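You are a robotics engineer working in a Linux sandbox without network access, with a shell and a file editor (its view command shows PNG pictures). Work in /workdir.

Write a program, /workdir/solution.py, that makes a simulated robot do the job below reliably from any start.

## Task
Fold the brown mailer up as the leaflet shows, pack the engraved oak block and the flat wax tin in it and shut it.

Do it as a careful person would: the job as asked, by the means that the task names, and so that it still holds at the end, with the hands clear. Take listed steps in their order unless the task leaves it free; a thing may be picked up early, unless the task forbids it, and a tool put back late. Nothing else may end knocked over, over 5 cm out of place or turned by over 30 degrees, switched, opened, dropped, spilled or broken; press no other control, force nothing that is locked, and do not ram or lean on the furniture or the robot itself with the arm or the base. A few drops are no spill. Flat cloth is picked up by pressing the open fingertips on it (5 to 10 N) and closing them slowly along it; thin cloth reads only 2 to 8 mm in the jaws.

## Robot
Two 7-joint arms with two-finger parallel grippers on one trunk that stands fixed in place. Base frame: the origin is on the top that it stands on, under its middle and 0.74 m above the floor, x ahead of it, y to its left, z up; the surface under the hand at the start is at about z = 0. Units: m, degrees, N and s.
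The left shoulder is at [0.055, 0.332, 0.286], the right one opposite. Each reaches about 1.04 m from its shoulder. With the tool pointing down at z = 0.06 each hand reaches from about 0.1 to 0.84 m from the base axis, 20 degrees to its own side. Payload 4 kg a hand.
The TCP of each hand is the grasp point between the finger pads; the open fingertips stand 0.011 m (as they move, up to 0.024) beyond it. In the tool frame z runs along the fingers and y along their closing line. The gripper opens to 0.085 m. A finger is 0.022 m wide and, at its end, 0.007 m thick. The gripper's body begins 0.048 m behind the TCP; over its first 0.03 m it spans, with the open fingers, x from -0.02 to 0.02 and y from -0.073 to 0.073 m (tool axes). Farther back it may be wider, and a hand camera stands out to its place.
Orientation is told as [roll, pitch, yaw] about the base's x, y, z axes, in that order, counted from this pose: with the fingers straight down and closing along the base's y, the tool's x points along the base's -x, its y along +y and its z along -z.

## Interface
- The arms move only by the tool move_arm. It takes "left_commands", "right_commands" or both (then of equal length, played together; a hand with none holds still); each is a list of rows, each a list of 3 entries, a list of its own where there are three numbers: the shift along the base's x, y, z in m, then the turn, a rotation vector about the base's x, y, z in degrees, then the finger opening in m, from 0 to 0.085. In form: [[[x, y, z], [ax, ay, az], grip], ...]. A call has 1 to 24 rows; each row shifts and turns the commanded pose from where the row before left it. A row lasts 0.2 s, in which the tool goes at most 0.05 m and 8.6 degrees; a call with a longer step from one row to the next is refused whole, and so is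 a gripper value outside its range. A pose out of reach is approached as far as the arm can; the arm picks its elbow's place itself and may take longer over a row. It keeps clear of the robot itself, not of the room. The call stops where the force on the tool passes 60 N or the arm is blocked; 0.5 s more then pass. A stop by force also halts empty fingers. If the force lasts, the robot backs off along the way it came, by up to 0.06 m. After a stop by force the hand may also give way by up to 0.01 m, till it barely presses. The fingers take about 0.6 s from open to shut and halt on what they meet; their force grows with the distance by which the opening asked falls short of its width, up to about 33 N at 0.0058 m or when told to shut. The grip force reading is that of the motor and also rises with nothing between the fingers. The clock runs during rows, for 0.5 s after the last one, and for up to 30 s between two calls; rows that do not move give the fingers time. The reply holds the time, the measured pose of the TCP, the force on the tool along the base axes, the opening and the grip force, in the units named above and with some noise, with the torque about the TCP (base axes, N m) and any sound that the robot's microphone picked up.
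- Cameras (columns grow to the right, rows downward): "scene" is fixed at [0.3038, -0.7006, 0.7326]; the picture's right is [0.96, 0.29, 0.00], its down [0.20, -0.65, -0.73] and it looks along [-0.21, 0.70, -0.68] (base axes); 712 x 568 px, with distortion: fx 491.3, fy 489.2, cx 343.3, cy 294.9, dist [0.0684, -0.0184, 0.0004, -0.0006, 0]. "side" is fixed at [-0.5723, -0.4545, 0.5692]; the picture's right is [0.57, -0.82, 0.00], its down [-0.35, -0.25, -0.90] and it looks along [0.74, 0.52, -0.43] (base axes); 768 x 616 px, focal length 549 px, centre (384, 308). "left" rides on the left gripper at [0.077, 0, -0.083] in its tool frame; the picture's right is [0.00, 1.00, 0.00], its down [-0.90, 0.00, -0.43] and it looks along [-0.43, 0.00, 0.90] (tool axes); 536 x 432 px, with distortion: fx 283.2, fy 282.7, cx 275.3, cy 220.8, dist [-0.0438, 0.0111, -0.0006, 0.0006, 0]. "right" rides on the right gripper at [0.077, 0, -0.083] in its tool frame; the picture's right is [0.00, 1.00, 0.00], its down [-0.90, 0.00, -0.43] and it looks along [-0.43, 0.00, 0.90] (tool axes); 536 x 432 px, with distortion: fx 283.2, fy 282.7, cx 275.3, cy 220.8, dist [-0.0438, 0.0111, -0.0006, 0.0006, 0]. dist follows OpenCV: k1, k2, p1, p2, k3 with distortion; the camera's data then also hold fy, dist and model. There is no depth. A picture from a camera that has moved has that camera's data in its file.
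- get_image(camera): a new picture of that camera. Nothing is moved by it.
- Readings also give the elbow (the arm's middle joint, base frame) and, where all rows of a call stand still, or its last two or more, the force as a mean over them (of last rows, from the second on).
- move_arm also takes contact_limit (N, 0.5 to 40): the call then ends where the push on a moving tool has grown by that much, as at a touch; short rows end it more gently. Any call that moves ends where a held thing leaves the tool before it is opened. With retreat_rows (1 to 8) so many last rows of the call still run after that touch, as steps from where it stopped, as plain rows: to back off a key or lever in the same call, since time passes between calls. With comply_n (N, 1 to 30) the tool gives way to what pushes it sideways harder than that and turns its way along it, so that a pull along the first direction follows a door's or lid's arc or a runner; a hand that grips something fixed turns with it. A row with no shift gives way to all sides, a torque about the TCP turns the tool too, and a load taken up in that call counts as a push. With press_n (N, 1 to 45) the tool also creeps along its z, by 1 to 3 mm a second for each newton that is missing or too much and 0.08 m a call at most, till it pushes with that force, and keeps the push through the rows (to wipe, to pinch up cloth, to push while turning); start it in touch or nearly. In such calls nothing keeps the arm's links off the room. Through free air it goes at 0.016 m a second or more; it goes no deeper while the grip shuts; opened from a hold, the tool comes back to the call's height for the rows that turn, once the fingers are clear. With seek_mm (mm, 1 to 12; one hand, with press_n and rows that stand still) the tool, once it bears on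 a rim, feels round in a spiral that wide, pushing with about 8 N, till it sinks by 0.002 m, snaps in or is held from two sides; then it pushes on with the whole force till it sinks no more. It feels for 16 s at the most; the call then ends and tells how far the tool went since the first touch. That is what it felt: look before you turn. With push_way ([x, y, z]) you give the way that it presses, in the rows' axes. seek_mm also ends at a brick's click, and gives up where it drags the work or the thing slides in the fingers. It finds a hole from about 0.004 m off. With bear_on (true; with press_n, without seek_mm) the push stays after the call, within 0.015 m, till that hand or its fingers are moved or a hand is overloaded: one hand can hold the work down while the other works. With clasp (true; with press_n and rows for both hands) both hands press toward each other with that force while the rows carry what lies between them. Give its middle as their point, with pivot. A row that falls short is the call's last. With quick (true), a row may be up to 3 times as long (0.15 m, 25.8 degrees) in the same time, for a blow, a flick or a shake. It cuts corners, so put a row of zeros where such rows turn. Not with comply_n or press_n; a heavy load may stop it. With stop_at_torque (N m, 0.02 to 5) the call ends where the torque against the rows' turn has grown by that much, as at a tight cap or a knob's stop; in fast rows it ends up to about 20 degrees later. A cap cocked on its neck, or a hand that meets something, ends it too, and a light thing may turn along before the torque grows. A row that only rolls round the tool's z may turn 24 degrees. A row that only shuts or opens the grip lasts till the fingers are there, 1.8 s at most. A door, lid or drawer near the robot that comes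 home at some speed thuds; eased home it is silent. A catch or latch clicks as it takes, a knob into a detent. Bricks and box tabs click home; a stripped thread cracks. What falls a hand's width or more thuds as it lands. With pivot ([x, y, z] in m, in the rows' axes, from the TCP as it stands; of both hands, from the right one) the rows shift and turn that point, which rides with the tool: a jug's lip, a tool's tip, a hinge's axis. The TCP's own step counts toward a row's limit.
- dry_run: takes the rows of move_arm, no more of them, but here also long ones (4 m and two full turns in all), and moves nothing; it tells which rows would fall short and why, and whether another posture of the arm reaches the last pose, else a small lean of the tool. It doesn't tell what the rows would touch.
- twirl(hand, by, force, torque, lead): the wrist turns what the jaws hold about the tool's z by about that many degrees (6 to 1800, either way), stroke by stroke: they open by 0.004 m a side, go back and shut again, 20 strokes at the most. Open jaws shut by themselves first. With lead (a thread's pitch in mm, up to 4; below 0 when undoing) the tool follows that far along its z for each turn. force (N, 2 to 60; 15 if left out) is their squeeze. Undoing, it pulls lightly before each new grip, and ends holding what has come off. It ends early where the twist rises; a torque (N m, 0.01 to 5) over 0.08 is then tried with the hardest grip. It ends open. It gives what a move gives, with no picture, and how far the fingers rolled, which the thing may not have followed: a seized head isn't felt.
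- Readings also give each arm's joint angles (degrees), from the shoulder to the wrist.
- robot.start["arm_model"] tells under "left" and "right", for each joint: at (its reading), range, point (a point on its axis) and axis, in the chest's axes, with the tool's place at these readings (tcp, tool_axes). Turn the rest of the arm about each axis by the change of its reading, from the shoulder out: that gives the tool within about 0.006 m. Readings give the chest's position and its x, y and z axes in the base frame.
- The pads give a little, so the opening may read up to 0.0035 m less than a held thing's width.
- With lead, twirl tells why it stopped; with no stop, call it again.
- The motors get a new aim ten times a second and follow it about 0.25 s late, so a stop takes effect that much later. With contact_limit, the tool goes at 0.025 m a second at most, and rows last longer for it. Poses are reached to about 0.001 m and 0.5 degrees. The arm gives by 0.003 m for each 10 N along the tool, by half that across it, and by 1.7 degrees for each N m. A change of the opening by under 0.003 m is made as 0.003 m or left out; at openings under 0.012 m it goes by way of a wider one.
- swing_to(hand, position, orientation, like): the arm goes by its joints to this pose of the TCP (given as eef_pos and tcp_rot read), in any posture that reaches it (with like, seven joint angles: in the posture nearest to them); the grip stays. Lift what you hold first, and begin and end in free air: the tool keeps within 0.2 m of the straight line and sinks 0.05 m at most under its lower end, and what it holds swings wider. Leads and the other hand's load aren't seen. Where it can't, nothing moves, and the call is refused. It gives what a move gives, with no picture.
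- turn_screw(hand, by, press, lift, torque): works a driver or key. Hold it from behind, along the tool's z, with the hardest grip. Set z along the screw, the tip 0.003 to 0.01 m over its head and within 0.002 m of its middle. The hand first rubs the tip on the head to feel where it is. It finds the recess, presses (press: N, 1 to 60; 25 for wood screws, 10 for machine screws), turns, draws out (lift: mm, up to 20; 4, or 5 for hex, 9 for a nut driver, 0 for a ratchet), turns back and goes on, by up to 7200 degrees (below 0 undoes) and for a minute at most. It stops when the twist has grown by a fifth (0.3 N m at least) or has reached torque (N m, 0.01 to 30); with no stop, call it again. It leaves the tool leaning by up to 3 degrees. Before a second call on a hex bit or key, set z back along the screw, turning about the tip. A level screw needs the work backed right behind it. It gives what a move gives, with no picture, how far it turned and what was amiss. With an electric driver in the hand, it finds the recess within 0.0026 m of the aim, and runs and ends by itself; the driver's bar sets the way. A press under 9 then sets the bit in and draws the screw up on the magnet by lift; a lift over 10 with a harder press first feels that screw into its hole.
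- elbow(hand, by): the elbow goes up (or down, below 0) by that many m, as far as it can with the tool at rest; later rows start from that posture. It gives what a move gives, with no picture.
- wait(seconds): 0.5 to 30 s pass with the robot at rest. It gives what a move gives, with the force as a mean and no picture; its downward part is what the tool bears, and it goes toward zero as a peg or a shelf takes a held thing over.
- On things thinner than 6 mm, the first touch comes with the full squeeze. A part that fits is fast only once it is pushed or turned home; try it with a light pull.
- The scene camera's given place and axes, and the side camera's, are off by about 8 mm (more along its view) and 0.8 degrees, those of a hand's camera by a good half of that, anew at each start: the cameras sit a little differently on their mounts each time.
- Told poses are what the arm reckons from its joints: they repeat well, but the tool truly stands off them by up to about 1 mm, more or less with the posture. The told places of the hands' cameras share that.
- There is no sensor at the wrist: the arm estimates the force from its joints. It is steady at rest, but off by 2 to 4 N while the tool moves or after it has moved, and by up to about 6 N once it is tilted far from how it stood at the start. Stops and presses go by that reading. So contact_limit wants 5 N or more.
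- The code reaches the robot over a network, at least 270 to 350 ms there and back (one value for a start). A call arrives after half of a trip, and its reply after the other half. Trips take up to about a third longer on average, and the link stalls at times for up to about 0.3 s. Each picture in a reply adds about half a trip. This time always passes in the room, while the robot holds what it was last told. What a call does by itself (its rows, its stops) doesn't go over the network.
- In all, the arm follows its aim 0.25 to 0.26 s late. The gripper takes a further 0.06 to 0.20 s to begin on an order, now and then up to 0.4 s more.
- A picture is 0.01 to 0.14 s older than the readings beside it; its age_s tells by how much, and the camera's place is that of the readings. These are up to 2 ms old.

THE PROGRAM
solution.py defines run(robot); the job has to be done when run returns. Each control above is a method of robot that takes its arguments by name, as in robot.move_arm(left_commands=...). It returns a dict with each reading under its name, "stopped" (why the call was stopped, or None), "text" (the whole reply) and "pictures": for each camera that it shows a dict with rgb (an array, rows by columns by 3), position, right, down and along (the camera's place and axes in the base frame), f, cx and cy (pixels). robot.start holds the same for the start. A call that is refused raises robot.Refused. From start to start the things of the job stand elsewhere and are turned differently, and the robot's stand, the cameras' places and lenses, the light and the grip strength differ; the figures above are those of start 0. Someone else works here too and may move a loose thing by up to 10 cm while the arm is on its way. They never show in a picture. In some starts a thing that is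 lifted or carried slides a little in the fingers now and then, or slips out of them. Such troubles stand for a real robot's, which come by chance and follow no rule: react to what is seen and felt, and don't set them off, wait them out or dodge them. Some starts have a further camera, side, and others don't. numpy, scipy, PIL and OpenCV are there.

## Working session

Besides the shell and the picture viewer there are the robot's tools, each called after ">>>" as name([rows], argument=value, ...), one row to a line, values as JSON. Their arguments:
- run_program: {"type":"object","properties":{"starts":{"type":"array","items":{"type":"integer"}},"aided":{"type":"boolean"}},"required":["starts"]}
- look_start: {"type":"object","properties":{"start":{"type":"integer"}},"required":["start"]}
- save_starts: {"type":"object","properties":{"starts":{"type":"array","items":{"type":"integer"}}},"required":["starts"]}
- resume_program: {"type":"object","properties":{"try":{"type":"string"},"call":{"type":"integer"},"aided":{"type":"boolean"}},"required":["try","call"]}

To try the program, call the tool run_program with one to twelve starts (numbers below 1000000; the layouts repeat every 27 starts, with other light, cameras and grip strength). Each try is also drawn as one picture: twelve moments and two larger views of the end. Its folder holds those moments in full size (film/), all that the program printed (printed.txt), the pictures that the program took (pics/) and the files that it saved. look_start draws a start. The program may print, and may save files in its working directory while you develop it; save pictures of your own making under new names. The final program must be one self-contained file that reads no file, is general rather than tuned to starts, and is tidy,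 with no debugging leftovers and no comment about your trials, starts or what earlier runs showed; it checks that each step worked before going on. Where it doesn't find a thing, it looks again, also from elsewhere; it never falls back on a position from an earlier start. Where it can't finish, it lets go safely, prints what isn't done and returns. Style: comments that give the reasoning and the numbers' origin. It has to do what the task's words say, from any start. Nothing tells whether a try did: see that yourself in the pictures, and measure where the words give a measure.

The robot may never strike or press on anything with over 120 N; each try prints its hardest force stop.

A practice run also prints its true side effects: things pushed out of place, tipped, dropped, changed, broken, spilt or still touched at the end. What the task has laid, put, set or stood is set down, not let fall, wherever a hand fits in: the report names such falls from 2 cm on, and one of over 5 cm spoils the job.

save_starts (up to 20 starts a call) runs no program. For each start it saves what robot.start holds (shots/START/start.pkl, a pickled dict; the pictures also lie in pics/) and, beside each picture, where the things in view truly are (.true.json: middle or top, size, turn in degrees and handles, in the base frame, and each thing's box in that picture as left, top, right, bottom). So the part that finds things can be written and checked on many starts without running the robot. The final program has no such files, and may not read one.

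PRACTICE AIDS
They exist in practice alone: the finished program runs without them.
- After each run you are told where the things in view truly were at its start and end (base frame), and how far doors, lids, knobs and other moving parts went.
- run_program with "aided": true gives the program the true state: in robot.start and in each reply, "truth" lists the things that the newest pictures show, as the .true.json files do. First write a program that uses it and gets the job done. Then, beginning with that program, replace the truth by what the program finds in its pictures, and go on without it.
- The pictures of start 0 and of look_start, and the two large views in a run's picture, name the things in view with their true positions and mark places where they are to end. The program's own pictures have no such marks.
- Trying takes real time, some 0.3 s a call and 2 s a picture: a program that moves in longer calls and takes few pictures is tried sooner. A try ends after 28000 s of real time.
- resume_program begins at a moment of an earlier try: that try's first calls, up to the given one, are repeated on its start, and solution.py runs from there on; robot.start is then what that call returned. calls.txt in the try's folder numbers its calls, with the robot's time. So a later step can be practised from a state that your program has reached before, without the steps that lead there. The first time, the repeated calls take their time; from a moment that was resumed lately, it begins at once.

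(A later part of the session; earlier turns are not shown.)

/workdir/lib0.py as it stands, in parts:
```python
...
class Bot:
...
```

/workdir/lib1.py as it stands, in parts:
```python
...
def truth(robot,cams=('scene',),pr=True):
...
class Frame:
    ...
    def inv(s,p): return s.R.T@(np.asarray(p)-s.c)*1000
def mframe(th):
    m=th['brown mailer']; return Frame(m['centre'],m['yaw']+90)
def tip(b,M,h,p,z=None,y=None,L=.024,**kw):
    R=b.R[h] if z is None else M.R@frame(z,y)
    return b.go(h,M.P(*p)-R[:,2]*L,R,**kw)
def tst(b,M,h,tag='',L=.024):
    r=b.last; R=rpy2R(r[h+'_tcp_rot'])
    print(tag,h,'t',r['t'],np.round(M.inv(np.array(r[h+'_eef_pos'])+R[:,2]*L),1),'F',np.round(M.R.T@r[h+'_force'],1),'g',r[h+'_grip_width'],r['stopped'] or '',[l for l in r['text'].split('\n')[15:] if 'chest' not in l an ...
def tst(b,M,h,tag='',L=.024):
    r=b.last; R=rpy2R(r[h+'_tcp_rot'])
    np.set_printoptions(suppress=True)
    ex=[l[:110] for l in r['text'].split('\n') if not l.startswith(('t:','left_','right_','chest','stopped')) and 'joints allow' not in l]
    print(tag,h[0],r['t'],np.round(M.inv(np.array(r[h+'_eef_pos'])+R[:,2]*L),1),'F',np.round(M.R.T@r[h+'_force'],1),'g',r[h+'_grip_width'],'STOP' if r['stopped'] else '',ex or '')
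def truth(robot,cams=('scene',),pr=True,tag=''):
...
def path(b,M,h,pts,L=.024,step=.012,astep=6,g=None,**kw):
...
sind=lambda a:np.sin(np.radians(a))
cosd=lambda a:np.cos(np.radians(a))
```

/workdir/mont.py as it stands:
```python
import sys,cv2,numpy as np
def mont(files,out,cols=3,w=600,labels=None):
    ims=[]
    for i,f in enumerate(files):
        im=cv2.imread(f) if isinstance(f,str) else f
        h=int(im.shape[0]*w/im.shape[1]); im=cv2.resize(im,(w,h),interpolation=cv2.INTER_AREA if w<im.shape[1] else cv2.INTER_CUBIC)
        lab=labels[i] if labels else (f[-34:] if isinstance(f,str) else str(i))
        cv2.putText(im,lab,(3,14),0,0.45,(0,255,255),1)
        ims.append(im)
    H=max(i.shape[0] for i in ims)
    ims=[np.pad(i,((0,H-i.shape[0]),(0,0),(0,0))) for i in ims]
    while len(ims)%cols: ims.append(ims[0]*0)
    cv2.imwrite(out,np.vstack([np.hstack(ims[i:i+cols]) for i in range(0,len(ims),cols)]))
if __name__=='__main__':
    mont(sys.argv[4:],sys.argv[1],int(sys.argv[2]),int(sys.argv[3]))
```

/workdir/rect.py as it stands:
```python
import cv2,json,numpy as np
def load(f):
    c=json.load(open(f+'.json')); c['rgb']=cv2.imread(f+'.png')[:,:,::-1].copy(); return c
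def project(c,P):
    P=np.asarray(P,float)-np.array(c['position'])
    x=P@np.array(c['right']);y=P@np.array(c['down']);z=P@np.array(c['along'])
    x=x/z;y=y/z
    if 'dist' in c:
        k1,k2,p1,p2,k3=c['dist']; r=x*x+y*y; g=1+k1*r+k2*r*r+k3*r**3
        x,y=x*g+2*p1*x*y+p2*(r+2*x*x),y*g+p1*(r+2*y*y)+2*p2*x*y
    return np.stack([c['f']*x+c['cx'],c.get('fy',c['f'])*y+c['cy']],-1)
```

>>> resume_program(try="005_start18", call=9, aided=true)

```text
start 18: the program ran to its end; ended at 46 s after 27 calls; force stops 0; side effects: sample mailer is still touched; picture: runs/011_start18/film.png
truly, at the start (base frame, m): brown mailer middle [0.213, 0.086, 0.002], turned -98.0 degrees; engraved oak block middle [0.358, 0.3, 0.01], turned 38.0 degrees; brown mailer inside top [0.217, 0.086, 0.003], turned -98.0 degrees; flat wax tin middle [0.078, -0.214, 0.01], turned -113.0 degrees; brown mailer right lid wing middle [0.384, -0.055, 0.002], turned to 0.0 degrees (shut 90.0, open 0.0); brown mailer tuck flap middle [0.489, 0.049, 0.002], turned to -0.0 degrees (shut 90.0, open 0.0); mailer leaflet middle [0.43, -0.322, 0.133], turned -99.0 degrees; brown mailer lid middle [0.4, 0.061, 0.002], turned to -0.0 degrees (shut 90.0, open 0.0); brown mailer right back ear middle [0.289, -0.053, 0.002], turned to 0.0 degrees (shut 90.0, open 0.0); brown mailer back wall middle [0.307, 0.074, 0.002], turned to -0.0 degrees (shut 90.0, open 0.0); brown mailer right outer wall middle [0.194, -0.049, 0.002], turned to 0.0 degrees (shut 90.0, open 0.0); brown mailer right wall top middle [0.189, -0.086, 0.002], turned to 0.0 degrees (shut 90.0, open 0.0); brown mailer left lid wing middle [0.416, 0.177, 0.002], turned to 0.0 degrees (shut 90.0, open 0.0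); brown mailer right inner wall middle [0.185, -0.122, 0.002], turned to 0.0 degrees (shut 90.0, open 0.0); brown mailer left inner wall middle [0.241, 0.295, 0.002], turned to 0.0 degrees (shut 90.0, open 0.0); brown mailer left back ear middle [0.323, 0.2, 0.002], turned to 0.0 degrees (shut 90.0, open 0.0)
truly, at the end (base frame, m): brown mailer middle [0.216, 0.086, 0.002], turned -98.0 degrees; engraved oak block middle [0.358, 0.3, 0.01], turned 38.0 degrees; brown mailer inside top [0.22, 0.085, 0.003], turned -98.0 degrees; flat wax tin middle [0.078, -0.214, 0.01], turned -113.0 degrees; brown mailer front wall middle [0.123, 0.099, 0.01], turned to 14.0 degrees (shut 90.0, open 0.0); brown mailer back wall middle [0.31, 0.073, 0.002], turned to 0.0 degrees (shut 90.0, open 0.0); brown mailer right outer wall middle [0.197, -0.05, 0.002], turned to 0.7 degrees (shut 90.0, open 0.0); brown mailer right front ear middle [0.107, -0.028, 0.009], turned to 0.0 degrees (shut 90.0, open 0.0); brown mailer right back ear middle [0.292, -0.053, 0.002], turned to 0.0 degrees (shut 90.0, open 0.0); brown mailer left outer wall middle [0.235, 0.221, 0.002], turned to 0.2 degrees (shut 90.0, open 0.0); brown mailer right wall top middle [0.192, -0.086, 0.002], turned to -0.1 degrees (shut 90.0, open 0.0); brown mailer left back ear middle [0.326, 0.199, 0.002], turned to 0.1 degrees (shut 90.0, open 0.0); brown mailer left front ear middle [0.142, 0.225, 0.009], turned to 0.0 degrees (shut 90.0, open 0.0); brown mailer lid middle [0.403, 0.06, 0.002], turned to -0.0 degrees (shut 90.0, open 0.0); brown mailer left wall top middle [0.24, 0.258, 0.002], turned to -0.1 degrees (shut 90.0, open 0.0); brown mailer right inner wall middle [0.187, -0.122, 0.003], turned to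 -0.1 degrees (shut 90.0, open 0.0)
truly, parts that move: brown mailer right lid wing turns from 90 (shut) to 0 (open) degrees: 0 at the start, 0 to 0 on the way, 0 at the end; brown mailer tuck flap turns from 90 (shut) to 0 (open) degrees: -0 at the start, -0 to -0 on the way, -0 at the end; brown mailer lid turns from 90 (shut) to 0 (open) degrees: -0 at the start, -0 to -0 on the way, -0 at the end; brown mailer right back ear turns from 90 (shut) to 0 (open) degrees: 0 at the start, 0 to 0 on the way, 0 at the end; brown mailer back wall turns from 90 (shut) to 0 (open) degrees: -0 at the start, -0 to -0 on the way, 0 at the end; brown mailer right outer wall turns from 90 (shut) to 0 (open) degrees: 0 at the start, 0 to 0.7 on the way, 0.7 at the end; brown mailer right wall top turns from 90 (shut) to 0 (open) degrees: 0 at the start, -0.1 to 0 on the way, -0.1 at the end; brown mailer left lid wing turns from 90 (shut) to 0 (open) degrees: 0 at the start, 0 to 0 on the way, 0 at the end
 l 18.1 [35.2 75.6 19.7] F [-0.9 -0.7  0.9] g 0.0  
 l 21.5 [ -5.1 -19.5  19.9] F [-0.6  0.6  0.1] g 0.0  
 l 23.2 [ -4.9 -19.7   9.1] F [ 2.2 -1.4  2.7] g 0.0 STOP 
 l 24.2 [ -4.9 -19.6   8.2] F [-1.4  2.5 31. ] g 0.0  
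TRUTH  ([0.213, 0.087, 0.002], -98.0, 0) {}
 r 25.7 [-144.6  -19.8   -0.3] F [ 0.5 -1.   3.2] g 0.0  
 r 27.9 [-139.4  -19.7    0. ] F [-12.1  -1.6   1.6] g 0.0  
 l 27.9 [ -4.9 -19.7   8.2] F [-1.2  2.5 31.4] g 0.0  
 r 29.2 [-139.   -19.8    3.7] F [-10.8  -0.8  -1.9] g 0.0  
 l 29.2 [ -4.6 -19.7   8.2] F [-1.   2.4 31.1] g 0.0  
TRUTH  ([0.213, 0.086, 0.002], -98.0, 0) {'front wall': 3.2}
 r 30.9 [-138.3  -19.9    8.4] F [-10.8  -0.8  -2.4] g 0.0  
 l 30.9 [ -4.5 -19.7   8.2] F [-0.9  2.1 31.2] g 0.0  
TRUTH  ([0.213, 0.086, 0.002], -98.0, 0) {'front wall': 7.1}
 r 32.6 [-137.2  -20.    13.7] F [-12.3  -0.5  -2.5] g 0.0  
 l 32.6 [ -4.3 -19.9   8.5] F [-0.3  2.1 31.2] g 0.0  
TRUTH  ([0.214, 0.086, 0.002], -98.0, 0) {'front wall': 11.8}
 r 34.3 [-136.   -20.    18.3] F [-11.9   0.4  -2.6] g 0.0  
 l 34.3 [ -4.2 -19.9   8.5] F [-0.2  2.1 30.9] g 0.0  
TRUTH  ([0.214, 0.086, 0.002], -98.0, 0) {'front wall': 15.9}
 r 35.9 [-134.2  -20.1   23.5] F [-12.5  -0.6  -1.5] g 0.0  
 l 35.9 [ -4.1 -19.9   8.5] F [-0.3  2.  31.1] g 0.0  
TRUTH  ([0.214, 0.086, 0.002], -98.0, 0) {'front wall': 20.5}
 r 37.6 [-132.   -19.9   28.6] F [-12.6  -0.9  -0.8] g 0.0  
 l 37.6 [ -4.  -20.    8.5] F [ 0.  2. 31.] g 0.0  
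TRUTH  ([0.214, 0.086, 0.002], -98.0, 0) {'front wall': 25.3}
 r 39.3 [-129.7  -20.1   33.6] F [-13.4  -0.9   0.2] g 0.0  
 l 39.3 [ -3.9 -19.9   8.5] F [ 0.2  1.5 30.8] g 0.0  
TRUTH  ([0.214, 0.086, 0.002], -98.0, 0) {'front wall': 30.1}
 r 41.0 [-126.9  -20.2   38.2] F [-13.5  -0.6   1.3] g 0.0  
 l 41.0 [ -3.9 -19.9   8.5] F [ 0.3  1.8 31. ] g 0.0  
TRUTH  ([0.214, 0.086, 0.002], -98.0, 0) {'front wall': 34.7}
 r 43.0 [-97.3 -19.5  41.8] F [-2.   0.7  0.1] g 0.0  
TRUTH  ([0.216, 0.086, 0.002], -98.0, 0) {'front wall': 14.0, 'right outer wall': 0.7}
 r 44.9 [-150.8  -20.1   42.9] F [ 1.   0.9 -1.3] g 0.0  
TRUTH  ([0.216, 0.086, 0.002], -98.0, 0) {'front wall': 14.0, 'right outer wall': 0.7}
```

```bash
cd /workdir; cat lib0.py lib1.py > solution.py; cat >> solution.py <<'E'
def run(robot):
    b=Bot(robot)
    M=Frame((.216,.086),-8)
    T=lambda *a,**k:(tip(b,M,*a,**k),tst(b,M,a[0]))
    P=lambda *a,**k:(path(b,M,*a,**k),tst(b,M,a[0]))
    def arc(a):
        if a<=90: return (-61.4-11-67*cosd(a)-1.5*sind(a),-20,max(1,1.5+67*sind(a)-14))
        return (-61.4-11-53*cosd(a)-1.5*sind(a),-20,1.5+53*sind(a)-1.5*cosd(a))
    cur=14
    T('right',(-150,-20,3))
    for goal in (45,60,90,105,120,135):
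        P('right',[arc(a) for a in np.arange(cur-5,goal+.1,5)]+[arc(goal)])
        truth(robot,('right',),tag='held')
        P('right',[arc(a) for a in np.arange(goal,max(goal-50,5),-10)])
        th=truth(robot,('right',),tag='free')
        cur=th['brown mailer front wall']['now']
    robot.wait(seconds=10)
    truth(robot,('right',))
    robot.wait(seconds=30)
    truth(robot,('right',))
E
```

```text
(no output)
```

>>> resume_program(try="011_start18", call=35, aided=true)

```text
start 18: the program ran to its end; ended at 126 s after 29 calls; force stops 0; side effects: sample mailer is still touched; sample mailer front is still touched; picture: runs/012_start18/film.png
truly, at the start (base frame, m): brown mailer middle [0.213, 0.086, 0.002], turned -98.0 degrees; engraved oak block middle [0.358, 0.3, 0.01], turned 38.0 degrees; brown mailer inside top [0.217, 0.086, 0.003], turned -98.0 degrees; flat wax tin middle [0.078, -0.214, 0.01], turned -113.0 degrees; brown mailer right lid wing middle [0.384, -0.055, 0.002], turned to 0.0 degrees (shut 90.0, open 0.0); brown mailer tuck flap middle [0.489, 0.049, 0.002], turned to -0.0 degrees (shut 90.0, open 0.0); mailer leaflet middle [0.43, -0.322, 0.133], turned -99.0 degrees; brown mailer lid middle [0.4, 0.061, 0.002], turned to -0.0 degrees (shut 90.0, open 0.0); brown mailer right back ear middle [0.289, -0.053, 0.002], turned to 0.0 degrees (shut 90.0, open 0.0); brown mailer back wall middle [0.307, 0.074, 0.002], turned to -0.0 degrees (shut 90.0, open 0.0); brown mailer right outer wall middle [0.194, -0.049, 0.002], turned to 0.0 degrees (shut 90.0, open 0.0); brown mailer right wall top middle [0.189, -0.086, 0.002], turned to 0.0 degrees (shut 90.0, open 0.0); brown mailer left lid wing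 middle [0.416, 0.177, 0.002], turned to 0.0 degrees (shut 90.0, open 0.0); brown mailer right inner wall middle [0.185, -0.122, 0.002], turned to 0.0 degrees (shut 90.0, open 0.0); brown mailer left inner wall middle [0.241, 0.295, 0.002], turned to 0.0 degrees (shut 90.0, open 0.0); brown mailer left back ear middle [0.323, 0.2, 0.002], turned to 0.0 degrees (shut 90.0, open 0.0)
truly, at the end (base frame, m): brown mailer middle [0.216, 0.085, 0.002], turned -98.0 degrees; engraved oak block middle [0.358, 0.3, 0.01], turned 38.0 degrees; brown mailer inside top [0.22, 0.085, 0.003], turned -98.0 degrees; flat wax tin middle [0.078, -0.214, 0.01], turned -113.0 degrees; brown mailer front wall middle [0.158, 0.094, 0.035], turned to 94.7 degrees (shut 90.0, open 0.0); brown mailer back wall middle [0.31, 0.072, 0.002], turned to 0.0 degrees (shut 90.0, open 0.0); brown mailer right front ear middle [0.14, -0.033, 0.034], turned to -0.0 degrees (shut 90.0, open 0.0); brown mailer right outer wall middle [0.197, -0.05, 0.002], turned to 0.2 degrees (shut 90.0, open 0.0); brown mailer right back ear middle [0.291, -0.054, 0.002], turned to 0.0 degrees (shut 90.0, open 0.0); brown mailer left front ear middle [0.175, 0.22, 0.034], turned to 0.0 degrees (shut 90.0, open 0.0); brown mailer left outer wall middle [0.235, 0.221, 0.002], turned to 0.2 degrees (shut 90.0, open 0.0); brown mailer right wall top middle [0.192, -0.087, 0.002], turned to -0.1 degrees (shut 90.0, open 0.0); brown mailer left back ear middle [0.326, 0.199, 0.002], turned to 0.1 degrees (shut 90.0, open 0.0); brown mailer lid middle [0.403, 0.06, 0.002], turned to -0.0 degrees (shut 90.0, open 0.0); brown mailer left wall top middle [0.24, 0.258, 0.002], turned to -0.1 degrees (shut 90.0, open 0.0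); brown mailer right inner wall middle [0.187, -0.123, 0.002], turned to -0.1 degrees (shut 90.0, open 0.0)
truly, parts that move: brown mailer right lid wing turns from 90 (shut) to 0 (open) degrees: 0 at the start, 0 to 0 on the way, 0 at the end; brown mailer tuck flap turns from 90 (shut) to 0 (open) degrees: -0 at the start, -0 to -0 on the way, -0 at the end; brown mailer lid turns from 90 (shut) to 0 (open) degrees: -0 at the start, -0 to -0 on the way, -0 at the end; brown mailer right back ear turns from 90 (shut) to 0 (open) degrees: 0 at the start, 0 to 0 on the way, 0 at the end; brown mailer back wall turns from 90 (shut) to 0 (open) degrees: -0 at the start, -0 to -0 on the way, 0 at the end; brown mailer right outer wall turns from 90 (shut) to 0 (open) degrees: 0 at the start, 0 to 0.7 on the way, 0.2 at the end; brown mailer right wall top turns from 90 (shut) to 0 (open) degrees: 0 at the start, -0.1 to 0 on the way, -0.1 at the end; brown mailer left lid wing turns from 90 (shut) to 0 (open) degrees: 0 at the start, 0 to 0 on the way, 0 at the end
 r 46.3 [-150.2  -20.2    1.9] F [-0.7  0.3  0.4] g 0.0  
 r 48.9 [-123.6  -20.1   34.9] F [-6.8  1.  -2.7] g 0.0  
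TRUTH held ([0.216, 0.086, 0.002], -98.0, 0) {'front wall': 40.9, 'right outer wall': 0.7}
 r 51.0 [-137.2  -19.8    4.8] F [-0.8 -0.2  0.9] g 0.0  
TRUTH free ([0.216, 0.086, 0.002], -98.0, 0) {'front wall': 14.7, 'right outer wall': 0.7}
 r 54.6 [-109.3  -20.4   46.4] F [-5.7 -0.8  0.2] g 0.0  
TRUTH held ([0.216, 0.086, 0.002], -98.0, 0) {'front wall': 57.4, 'right outer wall': 0.7}
 r 56.9 [-135.1  -19.8   10.6] F [ 0.1 -0.5 -0.8] g 0.0  
TRUTH free ([0.216, 0.086, 0.002], -98.0, 0) {'front wall': 27.3, 'right outer wall': 0.7}
 r 61.2 [-74.2 -19.1  55.2] F [-4.5  0.2 -0.4] g 0.0  
TRUTH held ([0.216, 0.086, 0.002], -98.0, 0) {'front wall': 89.4, 'right outer wall': 0.7}
 r 63.5 [-115.6  -19.6   38.4] F [ 0.5 -0.4 -1.1] g 0.0  
TRUTH free ([0.216, 0.086, 0.002], -98.0, 0) {'front wall': 50.2, 'right outer wall': 0.7}
 r 67.3 [-60.7 -19.6  53.4] F [-4.5 -0.5  1.2] g 0.0  
TRUTH held ([0.216, 0.086, 0.002], -98.0, 0) {'front wall': 103.6, 'right outer wall': 0.7}
 r 69.6 [-101.5  -20.2   47.8] F [-0.3  0.8 -0.8] g 0.0  
TRUTH free ([0.216, 0.086, 0.002], -98.0, 0) {'front wall': 65.2, 'right outer wall': 0.7}
 r 73.5 [-48.  -19.   48.5] F [-4.9 -0.4  0.2] g 0.0  
TRUTH held ([0.216, 0.086, 0.002], -98.0, 0) {'front wall': 118.7, 'right outer wall': 0.7}
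 r 75.8 [-85.2 -19.7  52.4] F [-1.4  0.8 -0.3] g 0.0  
TRUTH free ([0.216, 0.086, 0.002], -98.0, 0) {'front wall': 79.9, 'right outer wall': 0.7}
 r 80.1 [-38.5 -18.3  42.3] F [-10.5  -0.9   5.1] g 0.0  
TRUTH held ([0.216, 0.086, 0.002], -98.0, 0) {'front wall': 130.6}
 r 82.4 [-69.2 -19.5  54. ] F [-0.7  0.3 -1.8] g 0.0  
TRUTH free ([0.216, 0.086, 0.002], -98.0, 0) {'front wall': 94.8}
TRUTH  ([0.216, 0.086, 0.002], -98.0, 0) {'front wall': 94.7}
TRUTH  ([0.216, 0.085, 0.002], -98.0, 0) {'front wall': 94.7}
```

```bash
cd /workdir; cat > top.py <<'E'
from rect import *
from mont import mont
import sys
ims=[];lab=[]
for s in map(int,sys.argv[2:]):
    c=load(f'shots/{s}/pics/000_scene')
    k=300
    X,Y=np.meshgrid(np.arange(.7,-.35,-1/k),np.arange(.8,-.8,-1/k),indexing='ij')
    m=project(c,np.stack([X,Y,X*0],-1)).astype(np.float32)
    im=cv2.remap(c['rgb'][:,:,::-1],m[...,0],m[...,1],cv2.INTER_LINEAR)
    px=lambda x,y:(int((.8-y)*k),int((.7-x)*k))
    for x in np.arange(-.3,.71,.1):
        for y in np.arange(-.8,.81,.1): cv2.circle(im,px(x,y),1,(0,0,255),-1)
    for p in((0,0),(.06,.33),(.06,-.33)): cv2.circle(im,px(*p),int(.047*k),(0,255,0),1)
    cv2.line(im,px(.5,.8),px(.5,-.8),(255,0,0),1)
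    ims.append(im);lab.append(str(s))
mont(ims,sys.argv[1],4,480,lab)
E
python3 top.py v/a.png 3 4 5 10 13 14 15 21 22 23 1 7 11 6 20 26 8 19 25 2
```

```text
(no output)
```

View /workdir/v/a.png

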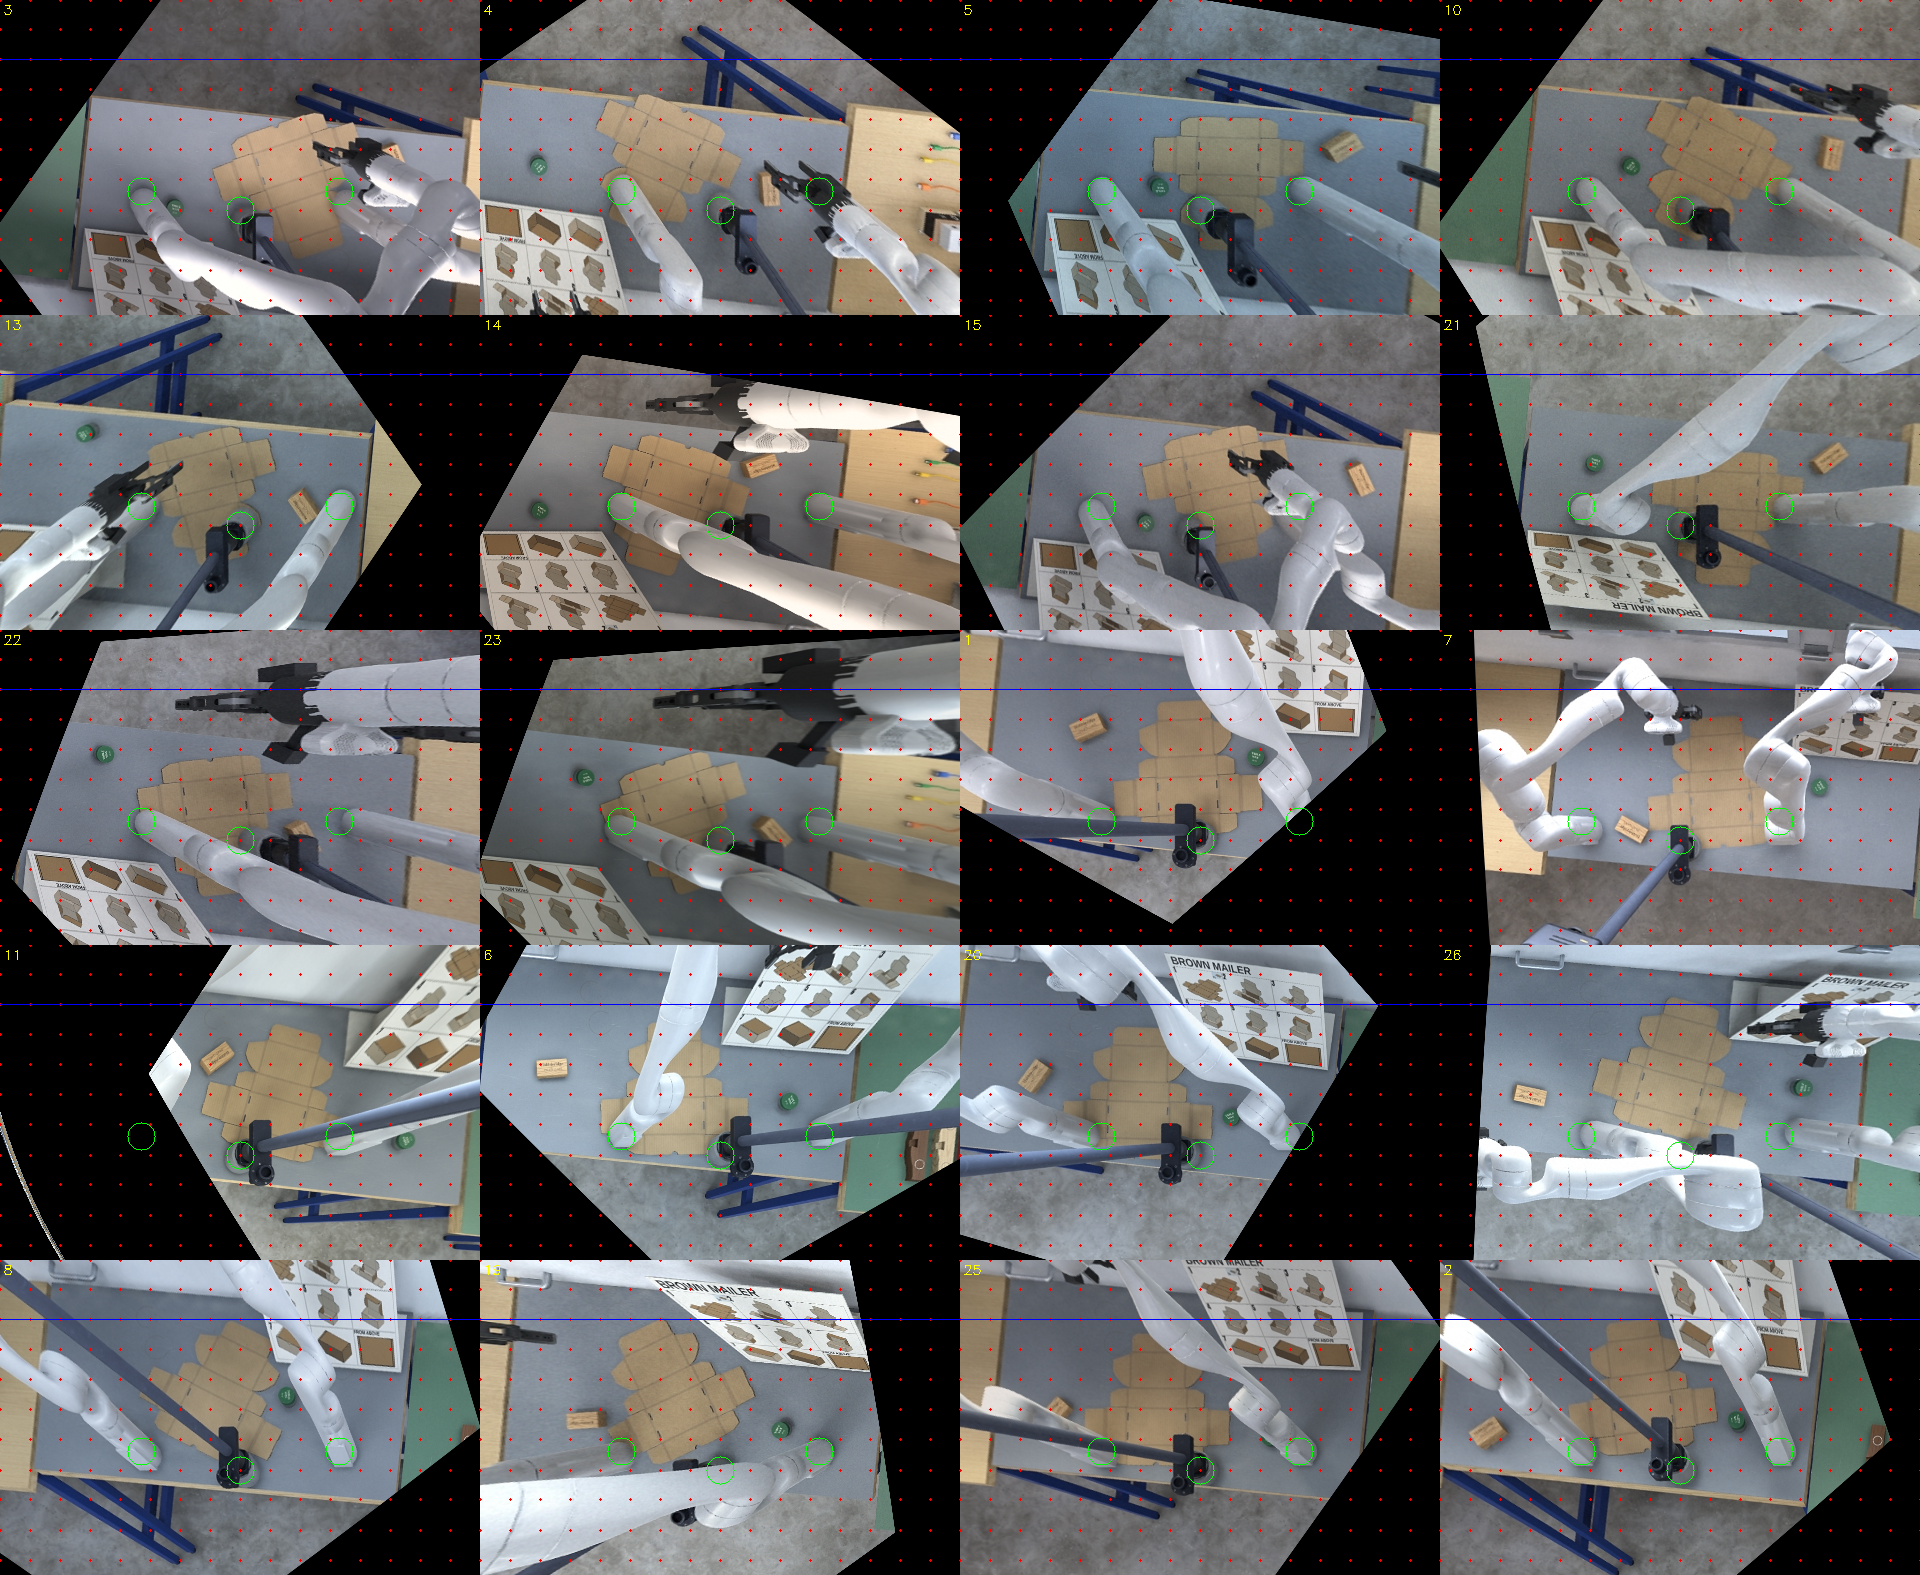

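```bash
cd /workdir; cat lib0.py lib1.py > solution.py; cat >> solution.py <<'E'
def run(robot):
    b=Bot(robot)
    M=Frame((.141,.12),186)
    T=lambda *a,**k:(tip(b,M,*a,**k),tst(b,M,a[0]))
    P=lambda *a,**k:(path(b,M,*a,**k),tst(b,M,a[0]))
    T('right',(-20,0,150),[0,0,-1],[0,-1,0],g=.085,L=.011)
    truth(robot,('right',))
    T('right',(-20,0,15),L=.011)
    T('right',(-20,0,-5),L=.011,contact_limit=6)
    z=M.inv(b.p['right']+b.R['right'][:,2]*.011)[2]
    T('right',(-20,0,z-3),L=.011)
    for u in(-30,-50,-80,-110):
        T('right',(u,0,z-3),L=.011,step=.01)
        truth(robot,('right',))
    P('right',[((-110,20,z-3),[0,0,-1],[-.2,-1,0])],L=.011)
    truth(robot,('right',))
    T('right',(-110,20,200),L=.011)
    truth(robot,('right','scene','side'))
E
```

```text
(no output)
```

>>> run_program(starts=[22], aided=true)

```text
start 22: the program ran to its end; ended at 20 s after 19 calls; force stops 0; side effects: none; picture: runs/013_start22/film.png
truly, at the start (base frame, m): brown mailer middle [0.141, 0.12, 0.002], turned 96.0 degrees; engraved oak block middle [0.015, -0.143, 0.01], turned 27.0 degrees; brown mailer inside top [0.137, 0.12, 0.003], turned 96.0 degrees; flat wax tin middle [0.287, 0.48, 0.01], turned 11.0 degrees; brown mailer left front ear middle [0.248, 0.003, 0.002], turned to -0.0 degrees (shut 90.0, open 0.0); brown mailer front wall middle [0.235, 0.13, 0.002], turned to 0.0 degrees (shut 90.0, open 0.0); brown mailer left outer wall middle [0.156, -0.016, 0.002], turned to 0.0 degrees (shut 90.0, open 0.0); brown mailer left wall top middle [0.159, -0.053, 0.002], turned to 0.0 degrees (shut 90.0, open 0.0); brown mailer left inner wall middle [0.163, -0.089, 0.002], turned to 0.0 degrees (shut 90.0, open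 0.0); brown mailer right front ear middle [0.221, 0.257, 0.002], turned to -0.0 degrees (shut 90.0, open 0.0); brown mailer left back ear middle [0.061, -0.016, 0.002], turned to 0.0 degrees (shut 90.0, open 0.0); brown mailer right outer wall middle [0.127, 0.256, 0.002], turned to 0.0 degrees (shut 90.0, open 0.0); brown mailer back wall middle [0.047, 0.11, 0.002], turned to -0.0 degrees (shut 90.0, open 0.0); brown mailer right inner wall middle [0.119, 0.329, 0.002], turned to 0.0 degrees (shut 90.0, open 0.0); brown mailer right wall top middle [0.123, 0.293, 0.002], turned to 0.0 degrees (shut 90.0, open 0.0)
truly, at the end (base frame, m): brown mailer middle [0.197, 0.122, 0.002], turned 94.0 degrees; engraved oak block middle [0.015, -0.143, 0.01], turned 27.0 degrees; brown mailer inside top [0.193, 0.122, 0.003], turned 94.0 degrees; flat wax tin middle [0.287, 0.48, 0.01], turned 11.0 degrees; brown mailer front wall middle [0.292, 0.13, 0.002], turned to 0.0 degrees (shut 90.0, open 0.0); brown mailer left front ear middle [0.3, 0.002, 0.002], turned to 0.0 degrees (shut 90.0, open 0.0); brown mailer left outer wall middle [0.208, -0.014, 0.002], turned to 0.1 degrees (shut 90.0, open 0.0); brown mailer right front ear middle [0.281, 0.257, 0.002], turned to 0.0 degrees (shut 90.0, open 0.0); brown mailer back wall middle [0.102, 0.115, 0.002], turned to -0.0 degrees (shut 90.0, open 0.0); brown mailer right outer wall middle [0.187, 0.259, 0.002], turned to 0.1 degrees (shut 90.0, open 0.0); brown mailer left wall top middle [0.21, -0.051, 0.002], turned to -0.0 degrees (shut 90.0, open 0.0); brown mailer left back ear middle [0.113, -0.012, 0.002], turned to 0.0 degrees (shut 90.0, open 0.0); brown mailer right wall top middle [0.184, 0.296, 0.002], turned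 to 0.0 degrees (shut 90.0, open 0.0); brown mailer left inner wall middle [0.213, -0.087, 0.002], turned to -0.0 degrees (shut 90.0, open 0.0); brown mailer right back ear middle [0.094, 0.242, 0.002], turned to 0.0 degrees (shut 90.0, open 0.0); brown mailer right inner wall middle [0.181, 0.332, 0.002], turned to 0.0 degrees (shut 90.0, open 0.0)
truly, parts that move: brown mailer left front ear turns from 90 (shut) to 0 (open) degrees: -0 at the start, -0 to -0 on the way, 0 at the end; brown mailer front wall turns from 90 (shut) to 0 (open) degrees: 0 at the start, 0 to 0.1 on the way, 0 at the end; brown mailer left outer wall turns from 90 (shut) to 0 (open) degrees: 0 at the start, 0 to 0.1 on the way, 0.1 at the end; brown mailer left wall top turns from 90 (shut) to 0 (open) degrees: 0 at the start, 0 to 0 on the way, -0 at the end; brown mailer left inner wall turns from 90 (shut) to 0 (open) degrees: 0 at the start, 0 to 0 on the way, -0 at the end; brown mailer right front ear turns from 90 (shut) to 0 (open) degrees: -0 at the start, -0 to -0 on the way, 0 at the end; brown mailer left back ear turns from 90 (shut) to 0 (open) degrees: 0 at the start, 0 to 0 on the way, 0 at the end; brown mailer right outer wall turns from 90 (shut) to 0 (open) degrees: 0 at the start, 0 to 0.1 on the way, 0.1 at the end
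 r 2.1 [-20.5  -0.2 137. ] F [-3.2  0.1 -0.2] g 0.0852  
TRUTH  ([0.141, 0.12, 0.002], 96.0, 0) {}
 r 4.3 [-20.4   0.6   2.2] F [-0.9  0.2  1.7] g 0.0852  
 r 6.1 [-20.3  -0.3 -10. ] F [-0.4  0.6  1. ] g 0.0852 STOP 
 r 7.1 [-20.4  -0.5 -10.2] F [-0.8  0.7  5.9] g 0.0852  
 r 8.2 [-29.   -0.6 -10.2] F [2.3 1.2 8.9] g 0.0855  
TRUTH  ([0.146, 0.121, 0.002], 96.0, 0) {}
 r 10.2 [-48.9  -1.2 -10.3] F [1.1 0.2 6.6] g 0.0855  
TRUTH  ([0.159, 0.123, 0.002], 96.0, 0) {}
 r 12.2 [-79.2  -0.4 -10.3] F [0.6 0.5 7.8] g 0.0855  
TRUTH  ([0.177, 0.125, 0.002], 96.0, 0) {}
 r 14.3 [-109.3   -0.4  -10.3] F [ 1.3 -1.   7.8] g 0.0855  
TRUTH  ([0.195, 0.128, 0.002], 96.0, 0) {}
 r 16.1 [-111.1   17.3  -10.4] F [-0.8 -2.7  6.3] g 0.0855  
TRUTH  ([0.197, 0.123, 0.002], 94.0, 0) {}
 r 18.6 [-110.1   20.2  187.1] F [-0.5  1.1  1.2] g 0.0852  
TRUTH  ([0.197, 0.122, 0.002], 94.0, 0) {}
```

```bash
cd /workdir; cat lib0.py lib1.py > solution.py; cat >> solution.py <<'E'
def run(robot):
    b=Bot(robot)
    M=Frame((.197,.122),184)
    def drag(tag,z,y,g,L,dz,du,step):
        th=truth(robot,('right',),pr=False); M=mframe(th); c0=np.array(th['brown mailer']['centre'])
        tip(b,M,'right',(0,0,25),z,y,g=g,L=L)
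        tip(b,M,'right',(0,0,-5),L=L,contact_limit=6)
        z0=M.inv(b.p['right']+b.R['right'][:,2]*L)[2]
        tip(b,M,'right',(0,0,z0-dz),L=L); f0=np.array(b.last['right_force'])
        tip(b,M,'right',(du,0,z0-dz),L=L,step=step); f1=np.array(b.last['right_force'])
        tip(b,M,'right',(du,0,40),L=L)
        th=truth(robot,('right',),pr=False)
        print(tag,'z0',round(z0,1),f0,f1,'moved',np.round(M.inv(th['brown mailer']['centre'])),'of',du)
    D=[0,0,-1];Y=[0,-1,0]
    drag('open light',D,Y,.085,.011,1,40,.01)
    drag('open hard',D,Y,.085,.011,7,-40,.01)
    drag('open slow',D,Y,.085,.011,3,40,.002)
    drag('open fast',D,Y,.085,.011,3,-40,.04)
    drag('closed',D,Y,0,.024,3,40,.01)
    drag('closed tilt x',[.3,0,-1],Y,0,.024,3,-40,.01)
    drag('closed tilt y',[0,-.3,-1],Y,0,.024,3,40,.01)
    drag('60',D,Y,.06,.018,3,-40,.01)
E
```

```text
(no output)
```

>>> resume_program(try="013_start22", call=16, aided=true)

```text
start 22: the program ran to its end; ended at 89 s after 56 calls; force stops 0; side effects: none; picture: runs/014_start22/film.png
truly, at the start (base frame, m): brown mailer middle [0.141, 0.12, 0.002], turned 96.0 degrees; engraved oak block middle [0.015, -0.143, 0.01], turned 27.0 degrees; brown mailer inside top [0.137, 0.12, 0.003], turned 96.0 degrees; flat wax tin middle [0.287, 0.48, 0.01], turned 11.0 degrees; brown mailer left front ear middle [0.248, 0.003, 0.002], turned to -0.0 degrees (shut 90.0, open 0.0); brown mailer front wall middle [0.235, 0.13, 0.002], turned to 0.0 degrees (shut 90.0, open 0.0); brown mailer left outer wall middle [0.156, -0.016, 0.002], turned to 0.0 degrees (shut 90.0, open 0.0); brown mailer left wall top middle [0.159, -0.053, 0.002], turned to 0.0 degrees (shut 90.0, open 0.0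); brown mailer left inner wall middle [0.163, -0.089, 0.002], turned to 0.0 degrees (shut 90.0, open 0.0); brown mailer right front ear middle [0.221, 0.257, 0.002], turned to -0.0 degrees (shut 90.0, open 0.0); brown mailer left back ear middle [0.061, -0.016, 0.002], turned to 0.0 degrees (shut 90.0, open 0.0); brown mailer right outer wall middle [0.127, 0.256, 0.002], turned to 0.0 degrees (shut 90.0, open 0.0); brown mailer back wall middle [0.047, 0.11, 0.002], turned to -0.0 degrees (shut 90.0, open 0.0); brown mailer right inner wall middle [0.119, 0.329, 0.002], turned to 0.0 degrees (shut 90.0, open 0.0); brown mailer right wall top middle [0.123, 0.293, 0.002], turned to 0.0 degrees (shut 90.0, open 0.0)
truly, at the end (base frame, m): brown mailer middle [0.2, 0.131, 0.002], turned 95.0 degrees; engraved oak block middle [0.015, -0.143, 0.01], turned 27.0 degrees; brown mailer inside top [0.196, 0.131, 0.003], turned 95.0 degrees; flat wax tin middle [0.287, 0.48, 0.01], turned 11.0 degrees; brown mailer front wall middle [0.295, 0.139, 0.002], turned to 0.2 degrees (shut 90.0, open 0.0); brown mailer back wall middle [0.105, 0.123, 0.002], turned to -0.0 degrees (shut 90.0, open 0.0); brown mailer left outer wall middle [0.211, -0.005, 0.002], turned to 0.0 degrees (shut 90.0, open 0.0); brown mailer right outer wall middle [0.189, 0.268, 0.002], turned to 0.0 degrees (shut 90.0, open 0.0); brown mailer left front ear middle [0.304, 0.011, 0.002], turned to 0.2 degrees (shut 90.0, open 0.0); brown mailer right front ear middle [0.283, 0.266, 0.002], turned to 0.0 degrees (shut 90.0, open 0.0); brown mailer left back ear middle [0.117, -0.003, 0.002], turned to 0.3 degrees (shut 90.0, open 0.0); brown mailer right back ear middle [0.097, 0.251, 0.002], turned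 to 0.3 degrees (shut 90.0, open 0.0); brown mailer left wall top middle [0.214, -0.042, 0.002], turned to -0.0 degrees (shut 90.0, open 0.0); brown mailer right wall top middle [0.186, 0.304, 0.002], turned to 0.0 degrees (shut 90.0, open 0.0); brown mailer lid middle [0.012, 0.116, 0.002], turned to 0.0 degrees (shut 90.0, open 0.0); brown mailer left inner wall middle [0.217, -0.078, 0.002], turned to 0.0 degrees (shut 90.0, open 0.0)
truly, parts that move: brown mailer left front ear turns from 90 (shut) to 0 (open) degrees: -0 at the start, -0 to 0.2 on the way, 0.2 at the end; brown mailer front wall turns from 90 (shut) to 0 (open) degrees: 0 at the start, 0 to 0.2 on the way, 0.2 at the end; brown mailer left outer wall turns from 90 (shut) to 0 (open) degrees: 0 at the start, 0 to 0.1 on the way, 0 at the end; brown mailer left wall top turns from 90 (shut) to 0 (open) degrees: 0 at the start, 0 to 0 on the way, -0 at the end; brown mailer left inner wall turns from 90 (shut) to 0 (open) degrees: 0 at the start, 0 to 0 on the way, 0 at the end; brown mailer right front ear turns from 90 (shut) to 0 (open) degrees: -0 at the start, -0 to -0 on the way, 0 at the end; brown mailer left back ear turns from 90 (shut) to 0 (open) degrees: 0 at the start, 0 to 0.3 on the way, 0.3 at the end; brown mailer right outer wall turns from 90 (shut) to 0 (open) degrees: 0 at the start, 0 to 0.1 on the way, 0 at the end
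open light z0 2.8 [-0.2 -1.4  3.9] [ 1.9 -0.5  2.5] moved [14.  0.  2.] of 40
open hard z0 3.0 [ 0.4 -2.5 16.6] [-2.5 -1.2  9.4] moved [-30.  -2.   2.] of -40
open slow z0 2.9 [ 1.5 -2.3  7.6] [ 4.9 -0.8  8.4] moved [30. -1.  2.] of 40
open fast z0 3.1 [2.5 1.6 7.2] [-0.1  0.1  6.8] moved [-17.   0.   2.] of -40
closed z0 3.0 [ 1.2 -2.3  7.2] [6.3 2.1 9.3] moved [17. -2.  2.] of 40
closed tilt x z0 6.1 [ 2.4 -1.3  7.9] [-1.4 -0.8  5.5] moved [-17.  -1.   2.] of -40
closed tilt y z0 3.9 [ 0.9 -1.7  7.6] [3.9 0.3 3.7] moved [20. -2.  2.] of 40
60 z0 4.1 [-1.3 -1.8  6.7] [-1.4  1.5  7.9] moved [-20.  -0.   2.] of -40
```

```bash
cd /workdir; cat > mast.py <<'E'
from rect import *
from mont import mont
ims=[]
def circ(c,r,z): return [(c[0]+r*np.cos(a),c[1]+r*np.sin(a),z) for a in np.linspace(0,6.29,30)]
for s,cam in [(0,'side'),(4,'side'),(6,'side'),(7,'scene'),(1,'scene'),(5,'scene')]:
    c=load(f'shots/{s}/pics/000_{cam}')
    K=3
    im=cv2.resize(c['rgb'][:,:,::-1],None,fx=K,fy=K,interpolation=cv2.INTER_CUBIC)
    L=[circ((0,0),.047,0),circ((0,0),.047,.04),[(.065,.025,.1),(.065,-.025,.1),(-.1,-.025,.1),(-.1,.025,.1),(.065,.025,.1)],[(0,0,.1),(-.1,0,.7)],circ((.06,.33),.047,0),circ((.06,-.33),.047,0)]
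    for l in L: cv2.polylines(im,[((project(c,l)+.5)*K).astype(np.int32)],False,(0,255,0),1)
    x,y=(project(c,(0,0,.17))*K).astype(int)
    im=np.pad(im,((500,500),(500,500),(0,0)))
    ims.append(im[y+500-330:y+500+330,x+500-300:x+500+300])
mont(ims,'v/a.png',3,520)
E
python3 mast.py
```

```text
(no output)
```

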